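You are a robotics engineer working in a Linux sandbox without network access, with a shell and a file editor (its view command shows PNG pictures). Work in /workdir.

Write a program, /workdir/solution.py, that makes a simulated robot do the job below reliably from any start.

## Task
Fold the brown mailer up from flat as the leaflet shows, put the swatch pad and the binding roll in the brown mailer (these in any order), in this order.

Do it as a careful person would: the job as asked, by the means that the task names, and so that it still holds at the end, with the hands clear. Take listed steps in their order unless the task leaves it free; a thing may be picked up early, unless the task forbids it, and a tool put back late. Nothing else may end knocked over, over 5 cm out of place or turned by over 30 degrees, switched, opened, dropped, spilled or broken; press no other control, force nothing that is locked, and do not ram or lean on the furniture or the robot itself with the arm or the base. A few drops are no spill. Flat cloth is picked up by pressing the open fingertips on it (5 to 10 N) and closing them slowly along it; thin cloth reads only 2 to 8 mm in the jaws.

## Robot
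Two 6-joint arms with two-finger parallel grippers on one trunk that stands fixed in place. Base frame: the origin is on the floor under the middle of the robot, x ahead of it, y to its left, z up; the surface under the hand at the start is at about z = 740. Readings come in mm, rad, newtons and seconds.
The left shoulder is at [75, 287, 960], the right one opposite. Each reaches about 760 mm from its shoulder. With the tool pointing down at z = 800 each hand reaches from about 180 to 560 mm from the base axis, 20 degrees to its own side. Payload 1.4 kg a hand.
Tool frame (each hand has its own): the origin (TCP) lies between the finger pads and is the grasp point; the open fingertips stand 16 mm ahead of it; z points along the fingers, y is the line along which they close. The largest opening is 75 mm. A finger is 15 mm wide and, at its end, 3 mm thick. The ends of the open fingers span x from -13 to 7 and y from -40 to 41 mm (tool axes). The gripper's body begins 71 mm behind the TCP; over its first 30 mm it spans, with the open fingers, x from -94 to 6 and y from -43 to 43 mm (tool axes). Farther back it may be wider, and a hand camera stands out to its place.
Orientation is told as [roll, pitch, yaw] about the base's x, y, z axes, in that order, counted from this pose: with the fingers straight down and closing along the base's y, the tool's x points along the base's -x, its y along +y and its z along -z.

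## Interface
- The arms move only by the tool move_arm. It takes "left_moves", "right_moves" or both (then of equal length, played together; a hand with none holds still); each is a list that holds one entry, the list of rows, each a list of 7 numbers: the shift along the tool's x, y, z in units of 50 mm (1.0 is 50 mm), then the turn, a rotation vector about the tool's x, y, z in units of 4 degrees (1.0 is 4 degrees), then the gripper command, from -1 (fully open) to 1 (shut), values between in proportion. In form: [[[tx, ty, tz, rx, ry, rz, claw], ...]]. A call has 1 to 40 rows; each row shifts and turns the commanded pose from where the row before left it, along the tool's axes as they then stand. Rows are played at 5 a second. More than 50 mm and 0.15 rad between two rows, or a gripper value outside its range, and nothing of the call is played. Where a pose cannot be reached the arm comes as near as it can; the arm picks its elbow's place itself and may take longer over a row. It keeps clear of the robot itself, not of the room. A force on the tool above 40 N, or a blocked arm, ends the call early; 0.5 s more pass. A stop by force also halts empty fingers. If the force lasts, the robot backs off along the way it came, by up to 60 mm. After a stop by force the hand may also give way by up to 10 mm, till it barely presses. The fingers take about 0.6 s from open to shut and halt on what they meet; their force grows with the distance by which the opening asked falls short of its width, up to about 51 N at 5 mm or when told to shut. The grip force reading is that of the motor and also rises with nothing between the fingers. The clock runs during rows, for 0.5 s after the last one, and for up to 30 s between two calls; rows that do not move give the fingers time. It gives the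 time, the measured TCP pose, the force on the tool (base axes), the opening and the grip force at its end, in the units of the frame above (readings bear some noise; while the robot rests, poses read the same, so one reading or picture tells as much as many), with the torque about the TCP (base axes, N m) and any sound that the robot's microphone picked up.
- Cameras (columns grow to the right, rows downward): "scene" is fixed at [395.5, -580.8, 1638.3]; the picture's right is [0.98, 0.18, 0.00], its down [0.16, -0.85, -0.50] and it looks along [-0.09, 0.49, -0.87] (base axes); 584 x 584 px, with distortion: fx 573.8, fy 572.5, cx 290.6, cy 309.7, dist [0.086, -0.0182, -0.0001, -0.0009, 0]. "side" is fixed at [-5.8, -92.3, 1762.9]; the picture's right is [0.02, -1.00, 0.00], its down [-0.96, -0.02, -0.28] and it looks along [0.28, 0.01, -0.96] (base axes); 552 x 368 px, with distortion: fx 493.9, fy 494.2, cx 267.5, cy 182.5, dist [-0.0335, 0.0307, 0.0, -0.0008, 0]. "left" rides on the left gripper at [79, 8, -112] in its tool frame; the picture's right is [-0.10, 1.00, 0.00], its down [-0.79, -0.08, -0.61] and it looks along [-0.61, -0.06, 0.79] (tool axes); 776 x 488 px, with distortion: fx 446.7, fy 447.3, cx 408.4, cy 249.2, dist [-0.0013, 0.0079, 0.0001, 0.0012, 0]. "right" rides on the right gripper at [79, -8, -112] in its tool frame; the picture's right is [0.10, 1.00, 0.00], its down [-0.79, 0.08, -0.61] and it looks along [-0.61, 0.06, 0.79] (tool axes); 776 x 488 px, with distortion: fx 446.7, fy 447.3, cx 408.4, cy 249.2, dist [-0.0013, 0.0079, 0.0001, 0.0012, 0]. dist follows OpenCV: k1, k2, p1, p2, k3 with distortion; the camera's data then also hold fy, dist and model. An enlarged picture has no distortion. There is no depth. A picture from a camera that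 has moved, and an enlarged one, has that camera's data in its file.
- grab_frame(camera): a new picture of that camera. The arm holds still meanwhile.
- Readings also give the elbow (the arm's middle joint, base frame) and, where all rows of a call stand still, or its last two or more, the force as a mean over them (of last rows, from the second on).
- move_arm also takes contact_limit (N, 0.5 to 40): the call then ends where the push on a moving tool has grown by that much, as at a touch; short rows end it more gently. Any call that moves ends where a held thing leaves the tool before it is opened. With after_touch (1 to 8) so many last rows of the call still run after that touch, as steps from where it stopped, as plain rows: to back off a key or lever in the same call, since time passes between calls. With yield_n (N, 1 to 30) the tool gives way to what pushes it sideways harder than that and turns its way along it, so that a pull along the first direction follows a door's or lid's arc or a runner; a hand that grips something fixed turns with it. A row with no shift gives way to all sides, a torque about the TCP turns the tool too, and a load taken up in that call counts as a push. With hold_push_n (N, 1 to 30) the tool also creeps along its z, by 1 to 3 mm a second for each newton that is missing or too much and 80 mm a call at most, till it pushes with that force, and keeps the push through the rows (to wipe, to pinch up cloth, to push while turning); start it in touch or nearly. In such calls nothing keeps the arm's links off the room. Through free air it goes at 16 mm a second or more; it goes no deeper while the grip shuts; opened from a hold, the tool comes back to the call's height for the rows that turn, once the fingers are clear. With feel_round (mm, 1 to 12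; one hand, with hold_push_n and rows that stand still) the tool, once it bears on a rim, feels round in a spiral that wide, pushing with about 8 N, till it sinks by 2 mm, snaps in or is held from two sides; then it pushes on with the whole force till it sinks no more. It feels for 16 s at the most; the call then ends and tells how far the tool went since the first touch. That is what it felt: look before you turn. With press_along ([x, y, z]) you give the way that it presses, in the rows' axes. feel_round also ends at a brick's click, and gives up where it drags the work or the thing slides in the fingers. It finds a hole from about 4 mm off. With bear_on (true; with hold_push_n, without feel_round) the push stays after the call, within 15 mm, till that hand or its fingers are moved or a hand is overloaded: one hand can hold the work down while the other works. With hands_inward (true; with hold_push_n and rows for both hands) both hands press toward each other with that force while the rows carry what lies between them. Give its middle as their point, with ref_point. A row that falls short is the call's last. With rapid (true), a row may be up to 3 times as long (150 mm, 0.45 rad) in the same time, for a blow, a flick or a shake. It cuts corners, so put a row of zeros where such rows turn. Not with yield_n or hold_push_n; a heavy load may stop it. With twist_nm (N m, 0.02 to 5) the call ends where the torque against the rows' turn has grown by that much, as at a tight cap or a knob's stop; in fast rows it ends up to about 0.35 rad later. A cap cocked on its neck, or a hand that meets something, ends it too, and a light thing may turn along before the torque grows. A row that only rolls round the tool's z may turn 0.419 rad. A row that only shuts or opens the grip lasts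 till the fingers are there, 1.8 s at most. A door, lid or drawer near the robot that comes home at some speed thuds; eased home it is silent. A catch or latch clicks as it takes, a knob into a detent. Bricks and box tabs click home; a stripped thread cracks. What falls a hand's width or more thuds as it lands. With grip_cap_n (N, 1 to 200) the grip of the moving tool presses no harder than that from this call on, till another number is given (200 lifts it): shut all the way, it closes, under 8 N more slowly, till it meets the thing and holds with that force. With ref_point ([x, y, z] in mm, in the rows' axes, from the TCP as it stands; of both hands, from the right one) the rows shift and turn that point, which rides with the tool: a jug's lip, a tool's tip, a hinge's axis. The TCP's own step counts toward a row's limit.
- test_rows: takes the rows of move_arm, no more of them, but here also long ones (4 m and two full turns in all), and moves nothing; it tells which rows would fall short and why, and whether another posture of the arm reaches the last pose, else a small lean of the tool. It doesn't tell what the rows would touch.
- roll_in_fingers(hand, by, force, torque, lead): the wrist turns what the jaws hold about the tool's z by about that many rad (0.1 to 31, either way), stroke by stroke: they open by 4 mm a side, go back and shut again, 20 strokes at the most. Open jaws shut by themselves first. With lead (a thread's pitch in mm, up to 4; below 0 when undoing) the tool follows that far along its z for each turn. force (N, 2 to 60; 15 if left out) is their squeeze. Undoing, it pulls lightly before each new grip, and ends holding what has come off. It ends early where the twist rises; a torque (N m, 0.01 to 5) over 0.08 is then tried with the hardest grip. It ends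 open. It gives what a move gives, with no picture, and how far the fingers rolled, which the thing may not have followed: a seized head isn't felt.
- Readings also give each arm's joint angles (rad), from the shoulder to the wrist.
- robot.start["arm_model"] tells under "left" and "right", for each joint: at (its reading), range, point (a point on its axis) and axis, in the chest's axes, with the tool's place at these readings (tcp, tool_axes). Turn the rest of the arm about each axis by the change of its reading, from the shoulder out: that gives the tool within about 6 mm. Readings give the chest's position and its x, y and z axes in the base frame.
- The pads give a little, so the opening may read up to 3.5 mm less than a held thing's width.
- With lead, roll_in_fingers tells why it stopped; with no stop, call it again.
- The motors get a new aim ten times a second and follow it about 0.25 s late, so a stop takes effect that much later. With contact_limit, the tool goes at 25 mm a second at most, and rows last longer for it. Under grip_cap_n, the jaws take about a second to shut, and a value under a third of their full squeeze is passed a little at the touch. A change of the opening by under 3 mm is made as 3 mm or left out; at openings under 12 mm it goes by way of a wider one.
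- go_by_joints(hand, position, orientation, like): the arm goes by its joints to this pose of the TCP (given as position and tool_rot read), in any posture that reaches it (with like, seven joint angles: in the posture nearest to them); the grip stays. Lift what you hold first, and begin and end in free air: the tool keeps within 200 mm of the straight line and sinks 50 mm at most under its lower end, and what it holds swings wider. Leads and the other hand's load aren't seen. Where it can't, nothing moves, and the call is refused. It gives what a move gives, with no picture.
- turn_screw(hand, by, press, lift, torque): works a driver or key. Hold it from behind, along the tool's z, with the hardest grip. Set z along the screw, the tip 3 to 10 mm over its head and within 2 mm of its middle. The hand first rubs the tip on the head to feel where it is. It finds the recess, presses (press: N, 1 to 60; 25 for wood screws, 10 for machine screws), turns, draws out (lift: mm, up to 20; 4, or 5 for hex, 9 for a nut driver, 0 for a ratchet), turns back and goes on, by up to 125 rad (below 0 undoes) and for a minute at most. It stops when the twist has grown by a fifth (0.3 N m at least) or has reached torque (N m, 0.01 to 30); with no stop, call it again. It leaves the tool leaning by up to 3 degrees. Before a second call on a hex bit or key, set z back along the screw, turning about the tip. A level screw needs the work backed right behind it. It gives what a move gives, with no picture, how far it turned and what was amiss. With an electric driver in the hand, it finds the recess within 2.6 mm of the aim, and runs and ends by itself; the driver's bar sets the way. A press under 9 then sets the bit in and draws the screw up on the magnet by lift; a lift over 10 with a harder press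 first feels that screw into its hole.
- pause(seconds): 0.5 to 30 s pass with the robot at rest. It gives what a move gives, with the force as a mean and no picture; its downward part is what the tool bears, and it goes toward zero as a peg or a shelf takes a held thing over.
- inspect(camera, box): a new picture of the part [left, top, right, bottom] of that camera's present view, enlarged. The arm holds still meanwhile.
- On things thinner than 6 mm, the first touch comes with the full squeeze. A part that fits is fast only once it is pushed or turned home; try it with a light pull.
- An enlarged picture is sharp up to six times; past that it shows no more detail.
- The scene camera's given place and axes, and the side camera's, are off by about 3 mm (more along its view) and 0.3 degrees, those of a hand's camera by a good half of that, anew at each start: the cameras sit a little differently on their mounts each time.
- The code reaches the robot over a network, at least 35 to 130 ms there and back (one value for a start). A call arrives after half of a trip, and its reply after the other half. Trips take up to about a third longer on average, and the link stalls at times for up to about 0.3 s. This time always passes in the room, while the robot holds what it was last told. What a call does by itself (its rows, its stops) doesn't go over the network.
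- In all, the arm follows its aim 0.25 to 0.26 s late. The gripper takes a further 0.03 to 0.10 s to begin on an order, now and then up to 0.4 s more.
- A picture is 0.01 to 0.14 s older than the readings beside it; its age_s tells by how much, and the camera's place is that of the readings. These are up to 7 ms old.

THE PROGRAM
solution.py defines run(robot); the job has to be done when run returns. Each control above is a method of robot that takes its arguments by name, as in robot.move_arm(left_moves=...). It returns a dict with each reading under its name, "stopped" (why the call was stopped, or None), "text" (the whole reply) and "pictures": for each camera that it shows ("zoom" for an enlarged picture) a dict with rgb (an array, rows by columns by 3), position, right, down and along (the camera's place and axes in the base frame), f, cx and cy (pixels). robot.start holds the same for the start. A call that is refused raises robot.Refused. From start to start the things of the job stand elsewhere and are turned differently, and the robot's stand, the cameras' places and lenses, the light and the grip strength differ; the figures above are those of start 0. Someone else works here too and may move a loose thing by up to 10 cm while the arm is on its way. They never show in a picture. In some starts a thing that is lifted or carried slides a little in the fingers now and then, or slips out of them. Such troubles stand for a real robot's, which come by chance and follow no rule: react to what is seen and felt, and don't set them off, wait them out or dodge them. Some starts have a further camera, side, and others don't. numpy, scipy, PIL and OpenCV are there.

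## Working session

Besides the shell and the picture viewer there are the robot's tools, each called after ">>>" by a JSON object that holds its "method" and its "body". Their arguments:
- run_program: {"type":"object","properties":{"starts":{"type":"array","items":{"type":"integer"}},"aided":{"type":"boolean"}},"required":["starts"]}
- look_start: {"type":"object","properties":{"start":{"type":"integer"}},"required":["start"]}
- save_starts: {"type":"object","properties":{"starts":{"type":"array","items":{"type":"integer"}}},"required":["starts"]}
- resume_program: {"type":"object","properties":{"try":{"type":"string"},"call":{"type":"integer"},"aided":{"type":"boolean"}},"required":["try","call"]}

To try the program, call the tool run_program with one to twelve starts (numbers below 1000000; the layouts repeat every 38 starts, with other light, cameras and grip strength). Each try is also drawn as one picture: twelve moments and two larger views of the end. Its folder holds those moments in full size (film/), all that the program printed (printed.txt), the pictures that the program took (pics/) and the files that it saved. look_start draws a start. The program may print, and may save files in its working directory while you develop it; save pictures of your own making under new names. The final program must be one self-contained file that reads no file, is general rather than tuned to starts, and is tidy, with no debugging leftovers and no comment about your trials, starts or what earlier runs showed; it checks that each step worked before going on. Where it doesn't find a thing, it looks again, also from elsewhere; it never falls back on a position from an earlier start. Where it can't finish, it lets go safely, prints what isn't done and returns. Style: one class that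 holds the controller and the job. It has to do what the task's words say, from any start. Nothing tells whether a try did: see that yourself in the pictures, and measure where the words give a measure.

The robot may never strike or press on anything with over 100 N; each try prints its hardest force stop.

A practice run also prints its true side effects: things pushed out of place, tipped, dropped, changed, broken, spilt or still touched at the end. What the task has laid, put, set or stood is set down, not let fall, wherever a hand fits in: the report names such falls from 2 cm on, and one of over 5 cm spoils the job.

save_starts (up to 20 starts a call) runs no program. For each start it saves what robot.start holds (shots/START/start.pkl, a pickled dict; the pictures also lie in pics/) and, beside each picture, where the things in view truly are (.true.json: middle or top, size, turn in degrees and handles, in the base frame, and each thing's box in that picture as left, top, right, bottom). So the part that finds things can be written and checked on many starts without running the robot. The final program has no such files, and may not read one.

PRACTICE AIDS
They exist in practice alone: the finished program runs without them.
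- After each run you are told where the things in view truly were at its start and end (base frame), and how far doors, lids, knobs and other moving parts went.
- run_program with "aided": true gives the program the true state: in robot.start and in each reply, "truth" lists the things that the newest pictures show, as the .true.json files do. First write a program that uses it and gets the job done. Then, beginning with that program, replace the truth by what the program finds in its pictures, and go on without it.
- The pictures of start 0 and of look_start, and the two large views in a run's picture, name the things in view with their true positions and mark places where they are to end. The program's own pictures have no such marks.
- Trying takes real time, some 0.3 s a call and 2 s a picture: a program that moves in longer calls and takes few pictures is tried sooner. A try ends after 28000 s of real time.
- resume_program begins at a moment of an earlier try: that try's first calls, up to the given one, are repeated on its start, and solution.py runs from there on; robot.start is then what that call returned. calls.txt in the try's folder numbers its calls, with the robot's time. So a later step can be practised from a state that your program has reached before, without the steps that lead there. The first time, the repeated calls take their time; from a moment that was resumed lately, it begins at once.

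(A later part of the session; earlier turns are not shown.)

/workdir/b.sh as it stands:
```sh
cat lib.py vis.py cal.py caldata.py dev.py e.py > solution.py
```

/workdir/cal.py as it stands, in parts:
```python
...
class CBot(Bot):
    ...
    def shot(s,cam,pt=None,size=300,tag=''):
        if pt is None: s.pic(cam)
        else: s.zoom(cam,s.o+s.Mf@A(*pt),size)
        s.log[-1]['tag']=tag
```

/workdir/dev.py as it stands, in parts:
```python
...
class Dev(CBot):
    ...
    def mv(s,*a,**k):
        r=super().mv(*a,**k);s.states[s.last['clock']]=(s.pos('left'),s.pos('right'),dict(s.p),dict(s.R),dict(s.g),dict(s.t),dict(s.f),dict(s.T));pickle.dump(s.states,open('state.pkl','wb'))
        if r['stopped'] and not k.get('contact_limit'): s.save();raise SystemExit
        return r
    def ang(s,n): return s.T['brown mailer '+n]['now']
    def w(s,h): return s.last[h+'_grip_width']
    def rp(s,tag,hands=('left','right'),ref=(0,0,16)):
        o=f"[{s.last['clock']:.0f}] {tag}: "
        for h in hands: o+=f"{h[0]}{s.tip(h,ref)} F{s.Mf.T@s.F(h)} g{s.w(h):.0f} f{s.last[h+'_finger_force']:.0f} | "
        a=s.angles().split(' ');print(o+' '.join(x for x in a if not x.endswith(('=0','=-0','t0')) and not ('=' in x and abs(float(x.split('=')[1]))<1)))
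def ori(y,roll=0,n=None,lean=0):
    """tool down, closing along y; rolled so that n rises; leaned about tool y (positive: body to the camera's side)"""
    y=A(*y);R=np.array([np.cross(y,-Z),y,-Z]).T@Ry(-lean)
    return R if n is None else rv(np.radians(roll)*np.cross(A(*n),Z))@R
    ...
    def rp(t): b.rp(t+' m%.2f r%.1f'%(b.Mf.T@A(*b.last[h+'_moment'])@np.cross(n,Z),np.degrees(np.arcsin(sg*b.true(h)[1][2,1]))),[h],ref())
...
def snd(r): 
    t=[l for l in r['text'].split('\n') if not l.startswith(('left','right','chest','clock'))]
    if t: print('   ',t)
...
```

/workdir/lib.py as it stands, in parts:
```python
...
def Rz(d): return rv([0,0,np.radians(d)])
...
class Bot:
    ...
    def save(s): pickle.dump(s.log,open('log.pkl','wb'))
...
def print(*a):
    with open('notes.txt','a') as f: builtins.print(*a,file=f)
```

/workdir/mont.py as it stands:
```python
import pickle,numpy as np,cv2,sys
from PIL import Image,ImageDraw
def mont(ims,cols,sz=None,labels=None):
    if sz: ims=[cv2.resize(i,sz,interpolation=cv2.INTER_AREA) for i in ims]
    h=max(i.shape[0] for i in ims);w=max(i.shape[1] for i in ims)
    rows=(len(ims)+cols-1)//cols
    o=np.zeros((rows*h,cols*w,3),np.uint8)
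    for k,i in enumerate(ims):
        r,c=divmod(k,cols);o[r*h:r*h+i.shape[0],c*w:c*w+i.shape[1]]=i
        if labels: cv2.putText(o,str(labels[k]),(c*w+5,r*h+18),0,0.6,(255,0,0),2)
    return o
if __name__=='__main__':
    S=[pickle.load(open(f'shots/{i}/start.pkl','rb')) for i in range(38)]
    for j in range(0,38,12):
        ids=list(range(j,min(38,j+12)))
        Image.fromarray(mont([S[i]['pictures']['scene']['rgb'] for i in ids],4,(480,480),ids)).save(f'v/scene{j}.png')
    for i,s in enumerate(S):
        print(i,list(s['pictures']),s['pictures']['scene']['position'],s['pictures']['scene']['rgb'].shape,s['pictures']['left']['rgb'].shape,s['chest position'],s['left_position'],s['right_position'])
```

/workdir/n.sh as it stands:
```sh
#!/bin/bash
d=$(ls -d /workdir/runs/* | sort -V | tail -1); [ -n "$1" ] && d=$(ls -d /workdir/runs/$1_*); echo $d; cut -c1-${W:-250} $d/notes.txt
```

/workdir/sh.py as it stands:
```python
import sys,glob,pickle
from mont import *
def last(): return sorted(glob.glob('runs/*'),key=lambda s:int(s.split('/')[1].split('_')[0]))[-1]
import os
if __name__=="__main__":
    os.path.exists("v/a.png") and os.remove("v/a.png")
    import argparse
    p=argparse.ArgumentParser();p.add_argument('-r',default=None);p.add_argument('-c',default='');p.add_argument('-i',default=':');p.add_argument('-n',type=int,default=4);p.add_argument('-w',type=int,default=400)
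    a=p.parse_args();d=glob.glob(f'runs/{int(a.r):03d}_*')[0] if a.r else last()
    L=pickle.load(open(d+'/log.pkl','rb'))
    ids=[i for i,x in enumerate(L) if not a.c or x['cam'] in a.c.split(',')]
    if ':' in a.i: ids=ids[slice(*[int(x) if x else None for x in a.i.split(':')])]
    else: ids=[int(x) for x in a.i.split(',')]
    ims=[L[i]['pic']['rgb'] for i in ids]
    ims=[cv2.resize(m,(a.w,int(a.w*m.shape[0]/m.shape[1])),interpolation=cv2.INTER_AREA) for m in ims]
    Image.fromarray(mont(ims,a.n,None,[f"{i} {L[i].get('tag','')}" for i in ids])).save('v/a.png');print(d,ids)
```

>>> {"method": "resume_program", "body": {"try": "025_start30", "call": 35, "aided": true}}

```text
start 30: the program ran to its end; ended at 162 s after 34 calls; force stops 0; side effects: mailer is still touched; mailer left side is still touched; mailer left inner is still touched; picture: runs/051_start30/film.png
truly, at the start (base frame, mm): brown mailer middle [376.0, 54.0, 741.0], turned -74.0 degrees; swatch pad middle [343.0, -251.0, 752.0], turned 157.0 degrees; brown mailer inside top [379.0, 55.0, 743.0], turned -74.0 degrees; binding roll middle [516.0, -200.0, 756.0], turned 172.0 degrees; brown mailer front wall middle [287.0, 28.0, 741.0], turned to 0.0 degrees (shut 90.0, open 0.0); brown mailer right front ear middle [323.0, -95.0, 741.0], turned to -0.0 degrees (shut 90.0, open 0.0); brown mailer right inner wall middle [430.0, -135.0, 741.0], turned to 0.0 degrees (shut 90.0, open 0.0); brown mailer right wall top middle [422.0, -104.0, 741.0], turned to 0.0 degrees (shut 90.0, open 0.0); brown mailer left front ear middle [252.0, 152.0, 741.0], turned to -0.0 degrees (shut 90.0, open 0.0); brown mailer right outer wall middle [413.0, -73.0, 741.0],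 turned to 0.0 degrees (shut 90.0, open 0.0); brown mailer left outer wall middle [339.0, 181.0, 741.0], turned to 0.0 degrees (shut 90.0, open 0.0); brown mailer left wall top middle [330.0, 212.0, 741.0], turned to 0.0 degrees (shut 90.0, open 0.0); brown mailer left inner wall middle [321.0, 243.0, 741.0], turned to 0.0 degrees (shut 90.0, open 0.0); brown mailer back wall middle [465.0, 80.0, 741.0], turned to -0.0 degrees (shut 90.0, open 0.0); tray middle [389.0, -435.0, 767.0], turned -90.0 degrees; brown mailer right back ear middle [500.0, -44.0, 741.0], turned to 0.0 degrees (shut 90.0, open 0.0)
truly, at the end (base frame, mm): brown mailer middle [376.0, 56.0, 741.0], turned -75.0 degrees; swatch pad middle [343.0, -251.0, 752.0], turned 157.0 degrees; brown mailer inside top [379.0, 57.0, 743.0], turned -75.0 degrees; binding roll middle [516.0, -200.0, 756.0], turned 172.0 degrees; brown mailer left inner wall middle [352.0, 140.0, 772.0], turned to 64.2 degrees (shut 90.0, open 0.0); brown mailer left outer wall middle [348.0, 156.0, 771.0], turned to 89.0 degrees (shut 90.0, open 0.0); brown mailer left wall top middle [349.0, 153.0, 799.0], turned to 96.6 degrees (shut 90.0, open 0.0); brown mailer left front ear middle [314.0, 143.0, 771.0], turned to 89.5 degrees (shut 90.0, open 0.0); brown mailer back wall middle [465.0, 80.0, 741.0], turned to 0.0 degrees (shut 90.0, open 0.0); brown mailer front wall middle [313.0, 38.0, 770.0], turned to 87.2 degrees (shut 90.0, open 0.0); brown mailer left back ear middle [430.0, 204.0, 742.0], turned to 0.1 degrees (shut 90.0, open 0.0); brown mailer right outer wall middle [411.0, -72.0, 742.0], turned to 0.0 degrees (shut 90.0, open 0.0); brown mailer right back ear middle [498.0, -44.0, 742.0], turned to 0.0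 degrees (shut 90.0, open 0.0); brown mailer right front ear middle [326.0, -83.0, 768.0], turned to -43.5 degrees (shut 90.0, open 0.0); brown mailer right wall top middle [419.0, -103.0, 742.0], turned to -0.0 degrees (shut 90.0, open 0.0); brown mailer lid middle [554.0, 105.0, 742.0], turned to -0.0 degrees (shut 90.0, open 0.0)
truly, parts that move: brown mailer front wall turns from 90 (shut) to 0 (open) degrees: 0 at the start, 0 to 160.3 on the way, 87.2 at the end; brown mailer right front ear turns from 90 (shut) to 0 (open) degrees: -0 at the start, -76.5 to -0 on the way, -43.5 at the end; brown mailer right inner wall turns from 90 (shut) to 0 (open) degrees: 0 at the start, 0 to 0 on the way, -0 at the end; brown mailer right wall top turns from 90 (shut) to 0 (open) degrees: 0 at the start, 0 to 0 on the way, -0 at the end; brown mailer left front ear turns from 90 (shut) to 0 (open) degrees: -0 at the start, -76.5 to 154.9 on the way, 89.5 at the end; brown mailer right outer wall turns from 90 (shut) to 0 (open) degrees: 0 at the start, 0 to 0.1 on the way, 0 at the end; brown mailer left outer wall turns from 90 (shut) to 0 (open) degrees: 0 at the start, -0.1 to 90.5 on the way, 89 at the end; brown mailer left wall top turns from 90 (shut) to 0 (open) degrees: 0 at the start, 0 to 98.5 on the way, 96.6 at the end
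```

```bash
cd /workdir && W=200 ./n.sh
```

```text
/workdir/runs/051_start30
resumed /workdir/runs/025_start30/state.pkl 62.7
[82] held: l[-27.   66.9  15. ] F[-1.9  2.8 18.3] g75 f0 | M[376, 55, 741] y-75 F=160.3 Lfe=-76.5 Rfe=-76.5
[84] back: l[-74.2  69.5  38.3] F[ 0.5 -1.3 -0.5] g75 f0 | M[376, 55, 741] y-75 Lfe=-43.7 F=96 Rfe=-43.7
[98] ear150: l[-43.4  65.6  35.2] F[0.6 0.3 0.1] g0 f31 | M[376, 55, 741] y-75 Lfe=154.8 F=87.7 Rfe=-43.6
[114] held: l[-43.8  65.8  35.2] F[ 0.7 -0.5  0. ] g0 f30 | M[376, 55, 741] y-75 Lfe=154.9 F=87.4 Rfe=-43.6
[118] rest: l[-18.8 134.6  88.3] F[-1.8  1.4 -0.2] g0 f30 | M[376, 55, 741] y-75 Lfe=92.8 F=87.1 Rfe=-43.6
[123] down r-1: l[  0. 155.  -1.] F[ 0.8  1.2 26. ] g75 f0 | M[376, 55, 741] y-75 F=87.1 Lfe=92.8 Rfe=-43.6
[124] shut r-1: l[ -0.1 154.8  -1.2] F[-0.2  1.9 25.9] g71 f15 | M[376, 56, 741] y-75 LT=1.1 F=87.1 Lfe=92.8 Rfe=-43.5
[126] 5/6 g72 r5: l[ -0.2 153.8  -0.4] F[ 1.2  3.  23.3] g71 f13 | M[376, 56, 741] y-75 LI=4.6 LT=4.6 F=87.1 Lfe=92.8 Rfe=-43.5
[127] 15/18 g72 r15: l[  0.3 152.4  -0.1] F[ 0.   3.5 22.3] g69 f11 | M[376, 56, 741] y-75 LI=11.3 LT=10.3 F=87.1 Lfe=92.8 Rfe=-43.5
[129] 25/30 g71 r26: l[  0.1 158.8   0.5] F[ 1.4  3.3 18.6] g61 f7 | M[376, 56, 741] y-75 LI=19.9 LT=12.4 F=87.1 Lfe=92.8 Rfe=-43.5
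[131] back: l[  0.1 159.5  59.4] F[ 1.  -0.7 -1.9] g75 f0 | M[376, 56, 741] y-75 LI=3.6 F=87.1 Lfe=92.8 Rfe=-43.5
[135] under: l[ -0.9 222.7  -0.1] F[-1.1  4.1  2.3] g75 f1 | M[376, 56, 741] y-75 LI=4 F=87.1 Lfe=92.8 Rfe=-43.5
[136] (208, 14): l[ -0.8 220.9   8.8] F[ 0.3  5.7 -0.4] g75 f2 | M[376, 56, 741] y-75 LI=8.9 LT=3.6 F=87.1 Lfe=92.8 Rfe=-43.5
[138] (182, 45): l[ -2.1 197.   39.3] F[-0.5  2.9  1.8] g75 f2 | M[376, 56, 741] y-75 LI=29.3 LT=13.2 LO=7.7 F=87.1 Lfe=92.8 Rfe=-43.5
[140] (160, 58): l[ -2.1 169.2  52.8] F[-0.3  3.3 -0.6] g75 f1 | M[376, 56, 741] y-75 LI=38.1 LT=11.6 LO=24.7 Lfe=92.8 F=87.1 Rfe=-43.5
[142] (125, 80): l[ -1.6 130.6  77.1] F[-1.1  1.1 -1.4] g72 f1 | M[376, 56, 741] y-75 LI=24.2 LT=5.5 LO=64 F=87.1 Lfe=92.8 Rfe=-43.5
[143] (100, 97): l[ -0.8 102.4  96. ] F[-1.6  1.4  0.1] g60 f0 | M[376, 56, 741] y-75 LI=23.6 LT=4.8 F=87.1 LO=81.6 Lfe=92.8 Rfe=-43.5
[145] (80, 92): l[-1.1 82.9 91.3] F[-0.5  2.   0.7] g54 f1 | M[376, 56, 741] y-75 LI=29.5 LT=8.2 F=87.1 LO=90.5 Lfe=92.7 Rfe=-43.5
[146] (68, 80): l[-0.8 69.9 79.7] F[-2.   2.3  3.5] g51 f0 | M[376, 56, 741] y-75 LI=43 LT=22.1 F=87.1 LO=90.5 Lfe=92.8 Rfe=-43.5
[147] (62, 68): l[-0.9 63.4 68.9] F[-0.2  2.3  1.9] g51 f0 | M[376, 56, 741] y-75 LI=43.5 LT=41.2 LO=90.5 F=87.1 Lfe=92.8 Rfe=-43.5
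[149] (62, 68): l[ 1.2 56.3 71.5] F[-0.8 -0.8  2.6] g23 f0 | M[376, 56, 741] y-75 LI=44 LT=50.1 LO=85.5 Lfe=92.8 F=87.1 Rfe=-43.5
[151] (62, 68): l[ 0.  59.7 68.7] F[-0.4 -0.2  1.1] g0 f17 | M[376, 56, 741] y-75 LI=39.2 LT=45.5 LO=89.5 Lfe=92.8 F=87.1 Rfe=-43.5
[153] (62, 68): l[ 0.7 59.1 68.8] F[ 3.  -1.6  0.7] g66 f0 | M[376, 56, 741] y-75 LI=42.8 LT=49 LO=83.4 Lfe=92.8 F=87.1 Rfe=-43.5
[155] (60, 54): l[-0.3 57.4 56. ] F[ 0.  -0.3  3. ] g60 f0 | M[376, 56, 741] y-75 LI=44.8 LT=59.7 LO=83.6 Lfe=92.8 F=87.1 Rfe=-43.5
[156] (62, 42): l[-0.1 59.1 44.2] F[-0.5 -0.7  2.4] g54 f0 | M[376, 56, 741] y-75 LI=45.3 LT=71.8 LO=84.1 Lfe=92.8 F=87.1 Rfe=-43.5
[158] (68, 32): l[ 0.2 64.3 33.7] F[-1.7  0.5  2. ] g46 f0 | M[376, 56, 741] y-75 LI=45.3 LT=84 LO=86.7 Lfe=91.6 F=87.2 Rfe=-43.5
[159] (78, 24): l[ 0.5 73.5 24.6] F[ 2.4 -2.  -0.2] g34 f0 | M[376, 56, 741] y-75 LI=46.3 LO=88.6 LT=98.1 Lfe=89.4 F=87.2 Rfe=-43.5
[160] (89, 24): l[ 0.1 85.5 24. ] F[-0.3 -0.7 -1.8] g22 f3 | M[376, 56, 741] y-75 LI=61.5 LO=89 LT=98.5 Lfe=89.5 F=87.2 Rfe=-43.5
[161] cap: l[ 0.1 96.8 24. ] F[ 0.   0.  -0.8] g21 f12 | M[376, 56, 741] y-75 LI=64 LO=89 LT=96.7 Lfe=89.5 F=87.2 Rfe=-43.5
[162] cap: l[ 0.1 96.9 24. ] F[-0.4 -0.6  0.4] g21 f12 | M[376, 56, 741] y-75 LI=64.2 LO=89 LT=96.6 Lfe=89.5 F=87.2 Rfe=-43.5
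```

```bash
cd /workdir && tail -3 runs/051_*/calls.txt; cat > e.py <<'E'
def run(robot):
    b=Dev(robot,30,'051');h='left';n=(0,1,0);y=n;O=lambda x,l=0:ori(n,x,n,l);V=70
    try:
        R=O(0)
        for g,c in ((6,18),(0,26),(5,35),(0,50)):
            r=b.mv({h:((0,100,24),R,g),'n':2},grip_cap_n=c);b.rp(f'cap{c}',[h]);snd(r)
            if b.w(h)<12: break
        b.shot(h)
        r=b.mv({h:((0,100,24),R,13),'n':2});b.rp(f'g13',[h]);snd(r)
        r=b.mv({h:((0,100,24),R,18),'n':2});b.rp(f'g18',[h]);snd(r)
        r=b.mv({h:((0,100,24),R,40),'n':2});b.rp(f'g40',[h]);snd(r)
    except SystemExit: pass
    b.save()
E
sh b.sh
```

```text
67 160.9 s move_arm
68 161.9 s move_arm
69 162.0 s grab_frame
```

>>> {"method": "resume_program", "body": {"try": "051_start30", "call": 68, "aided": true}}

```text
start 30: the program ran to its end; ended at 172 s after 8 calls; force stops 0; side effects: mailer is still touched; picture: runs/052_start30/film.png
truly, at the start (base frame, mm): brown mailer middle [376.0, 54.0, 741.0], turned -74.0 degrees; swatch pad middle [343.0, -251.0, 752.0], turned 157.0 degrees; brown mailer inside top [379.0, 55.0, 743.0], turned -74.0 degrees; binding roll middle [516.0, -200.0, 756.0], turned 172.0 degrees; brown mailer front wall middle [287.0, 28.0, 741.0], turned to 0.0 degrees (shut 90.0, open 0.0); brown mailer right front ear middle [323.0, -95.0, 741.0], turned to -0.0 degrees (shut 90.0, open 0.0); brown mailer right inner wall middle [430.0, -135.0, 741.0], turned to 0.0 degrees (shut 90.0, open 0.0); brown mailer right wall top middle [422.0, -104.0, 741.0], turned to 0.0 degrees (shut 90.0, open 0.0); brown mailer left front ear middle [252.0, 152.0, 741.0], turned to -0.0 degrees (shut 90.0, open 0.0); brown mailer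 right outer wall middle [413.0, -73.0, 741.0], turned to 0.0 degrees (shut 90.0, open 0.0); brown mailer left outer wall middle [339.0, 181.0, 741.0], turned to 0.0 degrees (shut 90.0, open 0.0); brown mailer left wall top middle [330.0, 212.0, 741.0], turned to 0.0 degrees (shut 90.0, open 0.0); brown mailer left inner wall middle [321.0, 243.0, 741.0], turned to 0.0 degrees (shut 90.0, open 0.0); brown mailer back wall middle [465.0, 80.0, 741.0], turned to -0.0 degrees (shut 90.0, open 0.0); tray middle [389.0, -435.0, 767.0], turned -90.0 degrees; brown mailer right back ear middle [500.0, -44.0, 741.0], turned to 0.0 degrees (shut 90.0, open 0.0)
truly, at the end (base frame, mm): brown mailer middle [376.0, 56.0, 741.0], turned -75.0 degrees; swatch pad middle [343.0, -251.0, 752.0], turned 157.0 degrees; brown mailer inside top [379.0, 57.0, 743.0], turned -75.0 degrees; binding roll middle [516.0, -200.0, 756.0], turned 172.0 degrees; brown mailer left inner wall middle [350.0, 149.0, 773.0], turned to 109.0 degrees (shut 90.0, open 0.0); brown mailer left outer wall middle [348.0, 156.0, 771.0], turned to 89.8 degrees (shut 90.0, open 0.0); brown mailer left wall top middle [349.0, 152.0, 801.0], turned to 69.5 degrees (shut 90.0, open 0.0); brown mailer left front ear middle [314.0, 143.0, 771.0], turned to 89.6 degrees (shut 90.0, open 0.0); brown mailer back wall middle [465.0, 81.0, 741.0], turned to 0.0 degrees (shut 90.0, open 0.0); brown mailer front wall middle [313.0, 39.0, 770.0], turned to 87.2 degrees (shut 90.0, open 0.0); brown mailer left back ear middle [430.0, 204.0, 742.0], turned to 0.1 degrees (shut 90.0, open 0.0); brown mailer right outer wall middle [411.0, -72.0, 742.0], turned to 0.0 degrees (shut 90.0, open 0.0); brown mailer right back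 ear middle [498.0, -44.0, 742.0], turned to 0.0 degrees (shut 90.0, open 0.0); brown mailer right front ear middle [326.0, -83.0, 768.0], turned to -43.5 degrees (shut 90.0, open 0.0); brown mailer right wall top middle [419.0, -103.0, 742.0], turned to -0.0 degrees (shut 90.0, open 0.0); brown mailer lid middle [553.0, 105.0, 742.0], turned to -0.0 degrees (shut 90.0, open 0.0)
truly, parts that move: brown mailer front wall turns from 90 (shut) to 0 (open) degrees: 0 at the start, 0 to 160.3 on the way, 87.2 at the end; brown mailer right front ear turns from 90 (shut) to 0 (open) degrees: -0 at the start, -76.5 to -0 on the way, -43.5 at the end; brown mailer right inner wall turns from 90 (shut) to 0 (open) degrees: 0 at the start, 0 to 0 on the way, 0 at the end; brown mailer right wall top turns from 90 (shut) to 0 (open) degrees: 0 at the start, 0 to 0 on the way, -0 at the end; brown mailer left front ear turns from 90 (shut) to 0 (open) degrees: -0 at the start, -76.5 to 154.9 on the way, 89.6 at the end; brown mailer right outer wall turns from 90 (shut) to 0 (open) degrees: 0 at the start, 0 to 0 on the way, 0 at the end; brown mailer left outer wall turns from 90 (shut) to 0 (open) degrees: 0 at the start, -0.1 to 90.5 on the way, 89.8 at the end; brown mailer left wall top turns from 90 (shut) to 0 (open) degrees: 0 at the start, 0 to 98.5 on the way, 69.5 at the end
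```

```bash
cd /workdir && W=200 ./n.sh
```

```text
/workdir/runs/052_start30
resumed /workdir/runs/051_start30/state.pkl 161.9
[164] cap18: l[-0.4 96.9 23.9] F[-3.2  1.8  0.4] g20 f16 | M[376, 56, 741] y-75 LI=68.6 LO=89 LT=93.4 Lfe=89.5 F=87.2 Rfe=-43.5
[165] cap26: l[-0.6 96.  24.4] F[ 1.3 -0.2  0.3] g19 f26 | M[376, 56, 741] y-75 LI=75.6 LO=89.3 LT=88.1 Lfe=89.5 F=87.2 Rfe=-43.5
[166] cap35: l[-0.7 98.1 25.7] F[1.3 0.8 2.7] g12 f26 | M[376, 56, 741] y-75 LI=104 LO=90.4 LT=69.8 Lfe=90.3 F=87.2 Rfe=-43.5
[167] cap50: l[-1.1 99.7 25.5] F[ 3.3 -1.8  4.3] g8 f54 | M[376, 56, 741] y-75 LI=110.1 LO=90 LT=70 Lfe=89.6 F=87.2 Rfe=-43.5
[169] g13: l[-1.2 99.8 25.8] F[0.8 0.7 0.7] g13 f0 | M[376, 56, 741] y-75 LI=109.1 LO=89.8 LT=69.5 Lfe=89.6 F=87.2 Rfe=-43.5
[170] g18: l[-1.1 99.8 25.8] F[ 0.1 -0.5  0.4] g19 f0 | M[376, 56, 741] y-75 LI=109.1 LO=89.8 LT=69.5 Lfe=89.6 F=87.2 Rfe=-43.5
[172] g40: l[-1.1 99.8 25.8] F[ 0.  -0.2 -0.4] g40 f0 | M[376, 56, 741] y-75 LI=109 LO=89.8 LT=69.5 Lfe=89.6 F=87.2 Rfe=-43.5
```

```bash
cd /workdir && tail -2 runs/052_*/calls.txt; cat > e.py <<'E'
def run(robot):
    b=Dev(robot,30,'052');h='left';n=(0,1,0);y=n;O=lambda x,l=0:ori(n,x,n,l);V=70
    try:
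        R=O(0)
        b.mv([{h:((0,100,80),R,40)},{h:((0,100,80),Rz(-90)@R,0)}]);R=Rz(-90)@R
        b.mv({h:((0,99,64),R,0),'v':4});b.rp('above',[h])
        for f in (5,10,15,20,25,30):
            r=b.mv({h:((0,99,62),R,0,(0,0,16),(0,0,-f)),'n':2});b.rp(f'f{f}',[h]);snd(r)
        r=b.mv({h:((0,99,90),R,0)});b.rp(f'up',[h]);snd(r);b.shot(h);b.shot('scene',(0,100,30),250)
    except SystemExit: pass
    b.save()
E
sh b.sh
```

```text
75 170.4 s move_arm
76 171.8 s move_arm
```

>>> {"method": "resume_program", "body": {"try": "052_start30", "call": 76, "aided": true}}

```text
start 30: the program ran to its end; ended at 185 s after 11 calls; force stops 0; side effects: mailer is still touched; picture: runs/053_start30/film.png
truly, at the start (base frame, mm): brown mailer middle [376.0, 54.0, 741.0], turned -74.0 degrees; swatch pad middle [343.0, -251.0, 752.0], turned 157.0 degrees; brown mailer inside top [379.0, 55.0, 743.0], turned -74.0 degrees; binding roll middle [516.0, -200.0, 756.0], turned 172.0 degrees; brown mailer front wall middle [287.0, 28.0, 741.0], turned to 0.0 degrees (shut 90.0, open 0.0); brown mailer right front ear middle [323.0, -95.0, 741.0], turned to -0.0 degrees (shut 90.0, open 0.0); brown mailer right inner wall middle [430.0, -135.0, 741.0], turned to 0.0 degrees (shut 90.0, open 0.0); brown mailer right wall top middle [422.0, -104.0, 741.0], turned to 0.0 degrees (shut 90.0, open 0.0); brown mailer left front ear middle [252.0, 152.0, 741.0], turned to -0.0 degrees (shut 90.0, open 0.0); brown mailer right outer wall middle [413.0, -73.0, 741.0], turned to 0.0 degrees (shut 90.0, open 0.0); brown mailer left outer wall middle [339.0, 181.0, 741.0], turned to 0.0 degrees (shut 90.0, open 0.0); brown mailer left wall top middle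 [330.0, 212.0, 741.0], turned to 0.0 degrees (shut 90.0, open 0.0); brown mailer left inner wall middle [321.0, 243.0, 741.0], turned to 0.0 degrees (shut 90.0, open 0.0); brown mailer back wall middle [465.0, 80.0, 741.0], turned to -0.0 degrees (shut 90.0, open 0.0); tray middle [389.0, -435.0, 767.0], turned -90.0 degrees; brown mailer right back ear middle [500.0, -44.0, 741.0], turned to 0.0 degrees (shut 90.0, open 0.0)
truly, at the end (base frame, mm): brown mailer middle [376.0, 56.0, 741.0], turned -75.0 degrees; swatch pad middle [343.0, -251.0, 752.0], turned 157.0 degrees; brown mailer inside top [379.0, 57.0, 743.0], turned -75.0 degrees; binding roll middle [516.0, -200.0, 756.0], turned 172.0 degrees; brown mailer left wall top middle [349.0, 153.0, 801.0], turned to 69.6 degrees (shut 90.0, open 0.0); brown mailer left inner wall middle [350.0, 149.0, 773.0], turned to 108.7 degrees (shut 90.0, open 0.0); brown mailer left outer wall middle [348.0, 156.0, 771.0], turned to 89.8 degrees (shut 90.0, open 0.0); brown mailer back wall middle [465.0, 81.0, 742.0], turned to 0.0 degrees (shut 90.0, open 0.0); brown mailer left front ear middle [314.0, 143.0, 771.0], turned to 89.6 degrees (shut 90.0, open 0.0); brown mailer front wall middle [312.0, 39.0, 770.0], turned to 87.2 degrees (shut 90.0, open 0.0); brown mailer right outer wall middle [411.0, -72.0, 742.0], turned to 0.0 degrees (shut 90.0, open 0.0); brown mailer right back ear middle [498.0, -44.0, 742.0], turned to 0.0 degrees (shut 90.0, open 0.0); brown mailer left back ear middle [430.0, 204.0, 742.0], turned to 0.1 degrees (shut 90.0, open 0.0); brown mailer right front ear middle [326.0, -83.0, 768.0], turned to -43.5 degrees (shut 90.0, open 0.0); brown mailer right wall top middle [419.0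, -103.0, 742.0], turned to -0.0 degrees (shut 90.0, open 0.0); brown mailer lid middle [553.0, 105.0, 742.0], turned to -0.0 degrees (shut 90.0, open 0.0)
truly, parts that move: brown mailer front wall turns from 90 (shut) to 0 (open) degrees: 0 at the start, 0 to 87.2 on the way, 87.2 at the end; brown mailer right front ear turns from 90 (shut) to 0 (open) degrees: -0 at the start, -43.5 to -0 on the way, -43.5 at the end; brown mailer right inner wall turns from 90 (shut) to 0 (open) degrees: 0 at the start, 0 to 0 on the way, 0 at the end; brown mailer right wall top turns from 90 (shut) to 0 (open) degrees: 0 at the start, 0 to 0 on the way, -0 at the end; brown mailer left front ear turns from 90 (shut) to 0 (open) degrees: -0 at the start, -0 to 90.3 on the way, 89.6 at the end; brown mailer right outer wall turns from 90 (shut) to 0 (open) degrees: 0 at the start, 0 to 0 on the way, 0 at the end; brown mailer left outer wall turns from 90 (shut) to 0 (open) degrees: 0 at the start, 0 to 90.4 on the way, 89.8 at the end; brown mailer left wall top turns from 90 (shut) to 0 (open) degrees: 0 at the start, 0 to 96.6 on the way, 69.6 at the end
```

```bash
cd /workdir && W=200 ./n.sh; python3 sh.py -n 2 -w 600
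```

```text
/workdir/runs/053_start30
resumed /workdir/runs/052_start30/state.pkl 171.8
[178] above: l[-0.8 99.  65.5] F[0.5 0.2 1.3] g0 f38 | M[376, 56, 741] y-75 LT=69.5 LI=108.9 LO=89.8 Lfe=89.6 F=87.2 Rfe=-43.5
[179] f5: l[-0.7 98.5 61.6] F[ 1.2 -0.7  4.5] g0 f37 | M[376, 56, 741] y-75 LT=69.5 LI=108.9 LO=89.8 Lfe=89.6 F=87.2 Rfe=-43.5
[180] f10: l[-1.2 98.3 61.2] F[-0.8  1.3  8.6] g0 f37 | M[376, 56, 741] y-75 LT=69.6 LI=108.8 LO=89.8 Lfe=89.6 F=87.2 Rfe=-43.5
[181] f15: l[-1.6 98.4 60.7] F[ 0.6 -1.2 16.2] g0 f37 | M[376, 56, 741] y-75 LT=69.7 LI=108.7 LO=89.7 Lfe=89.6 F=87.2 Rfe=-43.5
[182] f20: l[-1.3 99.1 60. ] F[ 0.1  0.1 20.7] g0 f37 | M[376, 56, 741] y-75 LT=69.7 LI=108.6 LO=89.7 Lfe=89.6 F=87.2 Rfe=-43.5
[183] f25: l[ -1.7 100.4  58.7] F[-0.3 -0.6 25.9] g0 f37 | M[376, 56, 741] y-75 LT=69.8 LI=108.6 LO=89.7 Lfe=89.6 F=87.2 Rfe=-43.5
[184] f30: l[ -2.9 101.4  57.3] F[-1.  -0.6 29.4] g0 f38 | M[376, 56, 741] y-75 LT=69.8 LI=108.5 LO=89.7 Lfe=89.6 F=87.2 Rfe=-43.5
[185] up: l[ -1.8 100.2  88.6] F[-0.2  0.6 -1.9] g0 f37 | M[376, 56, 741] y-75 LT=69.6 LI=108.7 LO=89.8 Lfe=89.6 F=87.2 Rfe=-43.5
runs/053_start30 [0, 1]
```

View /workdir/v/a.png

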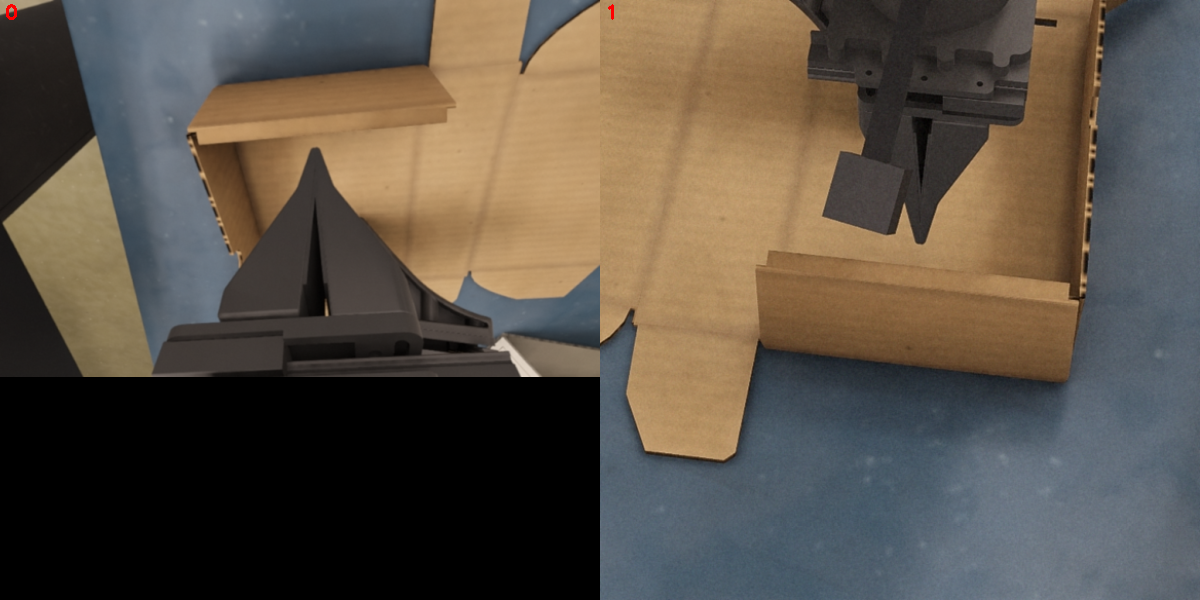

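```bash
cd /workdir && cat > e.py <<'E'
def run(robot):
    b=Dev(robot,30,'052');h='left';n=(0,1,0);y=n;O=lambda x,l=0:ori(n,x,n,l);V=70
    try:
        R=O(0)
        b.mv({h:((0,100,10),R,22),'v':5});b.rp('low',[h])
        for g,c in ((4,4),(0,6),(4,9),(0,13)):
            r=b.mv({h:((0,100,10),R,g),'n':3},grip_cap_n=c);b.rp(f'cap{c}',[h]);snd(r)
            if b.ang('left wall top')>80: break
        print(r['text'])
        if b.ang('left wall top')<80:
            r=b.mv({h:((0,100,4),R,0,(0,0,16),(0,0,-8)),'n':4});b.rp('slide',[h]);snd(r)
        r=b.mv({h:((0,100,10),R,40),'n':2});b.rp(f'g40',[h]);snd(r)
    except SystemExit: pass
    b.save()
E
sh b.sh
```

```text
(no output)
```

>>> {"method": "resume_program", "body": {"try": "052_start30", "call": 76, "aided": true}}

```text
start 30: the program ran to its end; ended at 181 s after 7 calls; force stops 0; side effects: mailer is still touched; picture: runs/054_start30/film.png
truly, at the start (base frame, mm): brown mailer middle [376.0, 54.0, 741.0], turned -74.0 degrees; swatch pad middle [343.0, -251.0, 752.0], turned 157.0 degrees; brown mailer inside top [379.0, 55.0, 743.0], turned -74.0 degrees; binding roll middle [516.0, -200.0, 756.0], turned 172.0 degrees; brown mailer front wall middle [287.0, 28.0, 741.0], turned to 0.0 degrees (shut 90.0, open 0.0); brown mailer right front ear middle [323.0, -95.0, 741.0], turned to -0.0 degrees (shut 90.0, open 0.0); brown mailer right inner wall middle [430.0, -135.0, 741.0], turned to 0.0 degrees (shut 90.0, open 0.0); brown mailer right wall top middle [422.0, -104.0, 741.0], turned to 0.0 degrees (shut 90.0, open 0.0); brown mailer left front ear middle [252.0, 152.0, 741.0], turned to -0.0 degrees (shut 90.0, open 0.0); brown mailer right outer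 wall middle [413.0, -73.0, 741.0], turned to 0.0 degrees (shut 90.0, open 0.0); brown mailer left outer wall middle [339.0, 181.0, 741.0], turned to 0.0 degrees (shut 90.0, open 0.0); brown mailer left wall top middle [330.0, 212.0, 741.0], turned to 0.0 degrees (shut 90.0, open 0.0); brown mailer left inner wall middle [321.0, 243.0, 741.0], turned to 0.0 degrees (shut 90.0, open 0.0); brown mailer back wall middle [465.0, 80.0, 741.0], turned to -0.0 degrees (shut 90.0, open 0.0); tray middle [389.0, -435.0, 767.0], turned -90.0 degrees; brown mailer right back ear middle [500.0, -44.0, 741.0], turned to 0.0 degrees (shut 90.0, open 0.0)
truly, at the end (base frame, mm): brown mailer middle [376.0, 56.0, 741.0], turned -75.0 degrees; swatch pad middle [343.0, -251.0, 752.0], turned 157.0 degrees; brown mailer inside top [379.0, 57.0, 743.0], turned -75.0 degrees; binding roll middle [516.0, -200.0, 756.0], turned 172.0 degrees; brown mailer left outer wall middle [348.0, 156.0, 771.0], turned to 89.7 degrees (shut 90.0, open 0.0); brown mailer left inner wall middle [350.0, 149.0, 773.0], turned to 104.4 degrees (shut 90.0, open 0.0); brown mailer left wall top middle [349.0, 153.0, 800.0], turned to 74.6 degrees (shut 90.0, open 0.0); brown mailer left front ear middle [314.0, 143.0, 771.0], turned to 89.6 degrees (shut 90.0, open 0.0); brown mailer back wall middle [465.0, 81.0, 741.0], turned to 0.0 degrees (shut 90.0, open 0.0); brown mailer front wall middle [312.0, 39.0, 770.0], turned to 87.2 degrees (shut 90.0, open 0.0); brown mailer left back ear middle [430.0, 204.0, 742.0], turned to 0.1 degrees (shut 90.0, open 0.0); brown mailer right outer wall middle [411.0, -72.0, 742.0], turned to 0.0 degrees (shut 90.0, open 0.0); brown mailer right back ear middle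 [498.0, -44.0, 742.0], turned to 0.0 degrees (shut 90.0, open 0.0); brown mailer right front ear middle [326.0, -83.0, 768.0], turned to -43.5 degrees (shut 90.0, open 0.0); brown mailer right wall top middle [419.0, -103.0, 742.0], turned to -0.0 degrees (shut 90.0, open 0.0); brown mailer lid middle [553.0, 105.0, 742.0], turned to -0.0 degrees (shut 90.0, open 0.0)
truly, parts that move: brown mailer front wall turns from 90 (shut) to 0 (open) degrees: 0 at the start, 0 to 87.2 on the way, 87.2 at the end; brown mailer right front ear turns from 90 (shut) to 0 (open) degrees: -0 at the start, -43.5 to -0 on the way, -43.5 at the end; brown mailer right inner wall turns from 90 (shut) to 0 (open) degrees: 0 at the start, 0 to 0 on the way, 0 at the end; brown mailer right wall top turns from 90 (shut) to 0 (open) degrees: 0 at the start, 0 to 0 on the way, -0 at the end; brown mailer left front ear turns from 90 (shut) to 0 (open) degrees: -0 at the start, -0 to 89.6 on the way, 89.6 at the end; brown mailer right outer wall turns from 90 (shut) to 0 (open) degrees: 0 at the start, 0 to 0 on the way, 0 at the end; brown mailer left outer wall turns from 90 (shut) to 0 (open) degrees: 0 at the start, 0 to 90 on the way, 89.7 at the end; brown mailer left wall top turns from 90 (shut) to 0 (open) degrees: 0 at the start, 0 to 74.6 on the way, 74.6 at the end
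```

```bash
cd /workdir && W=200 ./n.sh
```

```text
/workdir/runs/054_start30
resumed /workdir/runs/052_start30/state.pkl 171.8
[173] low: l[ 0.2 99.4  9.6] F[-0.   0.7  1.7] g22 f0 | M[376, 56, 741] y-75 LO=89.8 LI=109 LT=69.5 Lfe=89.6 F=87.2 Rfe=-43.5
[175] cap4: l[-0.2 99.8  9.3] F[-0.1 -0.5  0.1] g9 f20 | M[376, 56, 741] y-75 LO=90 LI=110.5 LT=69.6 Lfe=89.6 F=87.2 Rfe=-43.5
[176] cap6: l[-0.2 99.8  9.3] F[ 0.   0.  -0.4] g9 f20 | M[376, 56, 741] y-75 LO=90 LI=110.5 LT=69.6 Lfe=89.6 F=87.2 Rfe=-43.5
[177] cap9: l[-0.2 99.8  9.3] F[1.3 0.1 0.4] g9 f20 | M[376, 56, 741] y-75 LO=90 LI=110.5 LT=69.6 Lfe=89.6 F=87.2 Rfe=-43.5
[178] cap13: l[-0.2 99.8  9.3] F[ 0.1  0.5 -0.8] g9 f20 | M[376, 56, 741] y-75 LO=90 LI=110.5 LT=69.6 Lfe=89.6 F=87.2 Rfe=-43.5
clock: 178.5
left_position: [348.5, 150.4, 766.7]
left_tool_rot: [-0.033, 0.026, 0.274]
left_wrist_force: [0.0, 0.5, -0.8]
left_mean force: [0.04, 0.32, -0.2]
left_moment: [0.01, 0.02, 0.0]
left_grip_width: 8.8
left_finger_force: 19.7
left_joint angles: [0.375, 0.614, 0.0, 1.936, 0.592, 1.529, 0.649]
left_elbow: [219.9, 237.0, 1176.1]
right_position: [390.9, 42.8, 752.0]
right_tool_rot: [0.543, -0.152, 0.182]
right_wrist_force: [0.5, -3.1, 28.7]
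right_mean force: [0.98, -3.38, 27.57]
right_moment: [0.1, 0.19, 0.0]
right_grip_width: 0.0
right_finger_force: 40.9
right_joint angles: [0.62, 0.899, 0.0, 1.578, 0.286, 1.145, 0.476]
right_elbow: [245.1, -168.0, 1123.9]
left joints allow a turn about the tool's z of: [2.793, -1.396]
chest position: [-0.4, -0.3, 960.1]
chest axes: [[1.0, 0.0, 0.0003], [0.0, 1.0, 0.0001], [-0.0003, -0.0001, 1.0]]
[180] slide: l[ -0.5 100.5   6.9] F[-0.8  0.6 18.5] g9 f21 | M[376, 56, 741] y-75 LO=89.8 LI=106.4 LT=73.8 Lfe=89.6 F=87.2 Rfe=-43.5
[181] g40: l[ -0.5 100.3   8.7] F[-0.3  0.5 -0.7] g40 f0 | M[376, 56, 741] y-75 LO=89.7 LI=104.4 LT=74.6 Lfe=89.6 F=87.2 Rfe=-43.5
```

```bash
cd /workdir && tail -1 runs/054_*/calls.txt; cat > e.py <<'E'
def run(robot):
    b=Dev(robot,30,'054');h='left';n=(0,1,0);y=n;O=lambda x,l=0:ori(n,x,n,l);V=70
    try:
        R=O(0)
        b.mv([{h:((0,100,80),R,40)},{h:((0,100,80),Rz(-90)@R,0)}]);R=Rz(-90)@R
        b.mv({h:((0,99,64),R,0),'v':4});b.rp('above',[h])
        for f in (5,10,15,20,25,30):
            r=b.mv({h:((0,99,61),R,0,(0,0,16),(0,0,-f)),'n':2});b.rp(f'f{f}',[h]);snd(r)
        r=b.mv({h:((0,99,90),R,0)});b.rp(f'up',[h]);snd(r);b.shot(h);b.shot('scene',(0,100,30),250)
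    except SystemExit: pass
    b.save()
E
sh b.sh
```

```text
83 180.9 s move_arm
```

>>> {"method": "resume_program", "body": {"try": "054_start30", "call": 83, "aided": true}}

```text
start 30: the program ran to its end; ended at 194 s after 11 calls; force stops 0; side effects: mailer is still touched; picture: runs/055_start30/film.png
truly, at the start (base frame, mm): brown mailer middle [376.0, 54.0, 741.0], turned -74.0 degrees; swatch pad middle [343.0, -251.0, 752.0], turned 157.0 degrees; brown mailer inside top [379.0, 55.0, 743.0], turned -74.0 degrees; binding roll middle [516.0, -200.0, 756.0], turned 172.0 degrees; brown mailer front wall middle [287.0, 28.0, 741.0], turned to 0.0 degrees (shut 90.0, open 0.0); brown mailer right front ear middle [323.0, -95.0, 741.0], turned to -0.0 degrees (shut 90.0, open 0.0); brown mailer right inner wall middle [430.0, -135.0, 741.0], turned to 0.0 degrees (shut 90.0, open 0.0); brown mailer right wall top middle [422.0, -104.0, 741.0], turned to 0.0 degrees (shut 90.0, open 0.0); brown mailer left front ear middle [252.0, 152.0, 741.0], turned to -0.0 degrees (shut 90.0, open 0.0); brown mailer right outer wall middle [413.0, -73.0, 741.0], turned to 0.0 degrees (shut 90.0, open 0.0); brown mailer left outer wall middle [339.0, 181.0, 741.0], turned to 0.0 degrees (shut 90.0, open 0.0); brown mailer left wall top middle [330.0, 212.0, 741.0], turned to 0.0 degrees (shut 90.0, open 0.0); brown mailer left inner wall middle [321.0, 243.0, 741.0], turned to 0.0 degrees (shut 90.0, open 0.0); brown mailer back wall middle [465.0, 80.0, 741.0], turned to -0.0 degrees (shut 90.0, open 0.0); tray middle [389.0, -435.0, 767.0], turned -90.0 degrees; brown mailer right back ear middle [500.0, -44.0, 741.0], turned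 to 0.0 degrees (shut 90.0, open 0.0)
truly, at the end (base frame, mm): brown mailer middle [376.0, 56.0, 741.0], turned -75.0 degrees; swatch pad middle [343.0, -251.0, 752.0], turned 157.0 degrees; brown mailer inside top [379.0, 57.0, 743.0], turned -75.0 degrees; binding roll middle [516.0, -200.0, 756.0], turned 172.0 degrees; brown mailer left wall top middle [349.0, 153.0, 800.0], turned to 88.9 degrees (shut 90.0, open 0.0); brown mailer left inner wall middle [350.0, 149.0, 771.0], turned to 90.4 degrees (shut 90.0, open 0.0); brown mailer left outer wall middle [348.0, 156.0, 771.0], turned to 89.5 degrees (shut 90.0, open 0.0); brown mailer back wall middle [465.0, 81.0, 741.0], turned to 0.0 degrees (shut 90.0, open 0.0); brown mailer left front ear middle [314.0, 143.0, 770.0], turned to 89.5 degrees (shut 90.0, open 0.0); brown mailer front wall middle [313.0, 39.0, 770.0], turned to 88.2 degrees (shut 90.0, open 0.0); brown mailer right outer wall middle [411.0, -72.0, 742.0], turned to 0.0 degrees (shut 90.0, open 0.0); brown mailer right back ear middle [498.0, -44.0, 742.0], turned to 0.0 degrees (shut 90.0, open 0.0); brown mailer left back ear middle [430.0, 204.0, 742.0], turned to 0.1 degrees (shut 90.0, open 0.0); brown mailer right front ear middle [326.0, -83.0, 769.0], turned to -43.5 degrees (shut 90.0, open 0.0); brown mailer right wall top middle [419.0, -103.0, 742.0], turned to -0.0 degrees (shut 90.0, open 0.0); brown mailer lid middle [553.0, 105.0, 742.0], turned to -0.0 degrees (shut 90.0, open 0.0)
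truly, parts that move: brown mailer front wall turns from 90 (shut) to 0 (open) degrees: 0 at the start, 0 to 88.2 on the way, 88.2 at the end; brown mailer right front ear turns from 90 (shut) to 0 (open) degrees: -0 at the start, -43.5 to -0 on the way, -43.5 at the end; brown mailer right inner wall turns from 90 (shut) to 0 (open) degrees: 0 at the start, 0 to 0 on the way, 0 at the end; brown mailer right wall top turns from 90 (shut) to 0 (open) degrees: 0 at the start, 0 to 0 on the way, -0 at the end; brown mailer left front ear turns from 90 (shut) to 0 (open) degrees: -0 at the start, -0 to 89.6 on the way, 89.5 at the end; brown mailer right outer wall turns from 90 (shut) to 0 (open) degrees: 0 at the start, 0 to 0 on the way, 0 at the end; brown mailer left outer wall turns from 90 (shut) to 0 (open) degrees: 0 at the start, 0 to 90 on the way, 89.5 at the end; brown mailer left wall top turns from 90 (shut) to 0 (open) degrees: 0 at the start, 0 to 90.1 on the way, 88.9 at the end
```

```bash
cd /workdir && W=200 ./n.sh
```

```text
/workdir/runs/055_start30
resumed /workdir/runs/054_start30/state.pkl 180.9
[187] above: l[ -0.2 100.1  64.3] F[-0.5 -0.5  1.3] g0 f40 | M[376, 56, 741] y-75 LT=74.9 LI=104.1 LO=89.7 Lfe=89.6 F=87.2 Rfe=-43.5
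[188] f5: l[ 0.2 99.  60.4] F[ 2.2 -1.9  6.4] g0 f40 | M[376, 56, 741] y-75 LT=81.3 LI=97.9 LO=89.6 Lfe=89.5 F=87.2 Rfe=-43.5
    ['heard: click, click']
[189] f10: l[-0.1 98.8 59.9] F[ 1.2 -1.7 11.9] g0 f39 | M[376, 56, 741] y-75 LT=81.3 LI=97.9 LO=89.6 Lfe=89.6 F=88.1 Rfe=-43.5
[190] f15: l[-0.2 98.9 58.2] F[-0.8  0.3 16.4] g0 f40 | M[376, 56, 741] y-75 LT=88.6 LI=91.8 LO=89.6 Lfe=89.6 F=88.1 Rfe=-43.5
[191] f20: l[-0.4 98.9 57.8] F[-1.2 -0.2 22.4] g0 f40 | M[376, 56, 741] y-75 LT=90 LI=90.5 LO=89.5 Lfe=89.5 F=88.2 Rfe=-43.5
[192] f25: l[-0.3 99.3 57.5] F[-0.9  0.  25.3] g0 f40 | M[376, 56, 741] y-75 LT=90.1 LI=90.4 LO=89.5 Lfe=89.5 F=88.2 Rfe=-43.5
[193] f30: l[ -1.9 101.   55.6] F[-0.8 -1.3 29.2] g0 f39 | M[376, 56, 741] y-75 LT=90.1 LI=90.4 LO=89.5 Lfe=89.5 F=88.2 Rfe=-43.5
[194] up: l[-1.2 99.6 87.9] F[ 1.8 -2.  -1. ] g0 f39 | M[376, 56, 741] y-75 LT=88.9 LI=90.4 LO=89.5 Lfe=89.5 F=88.2 Rfe=-43.5
```

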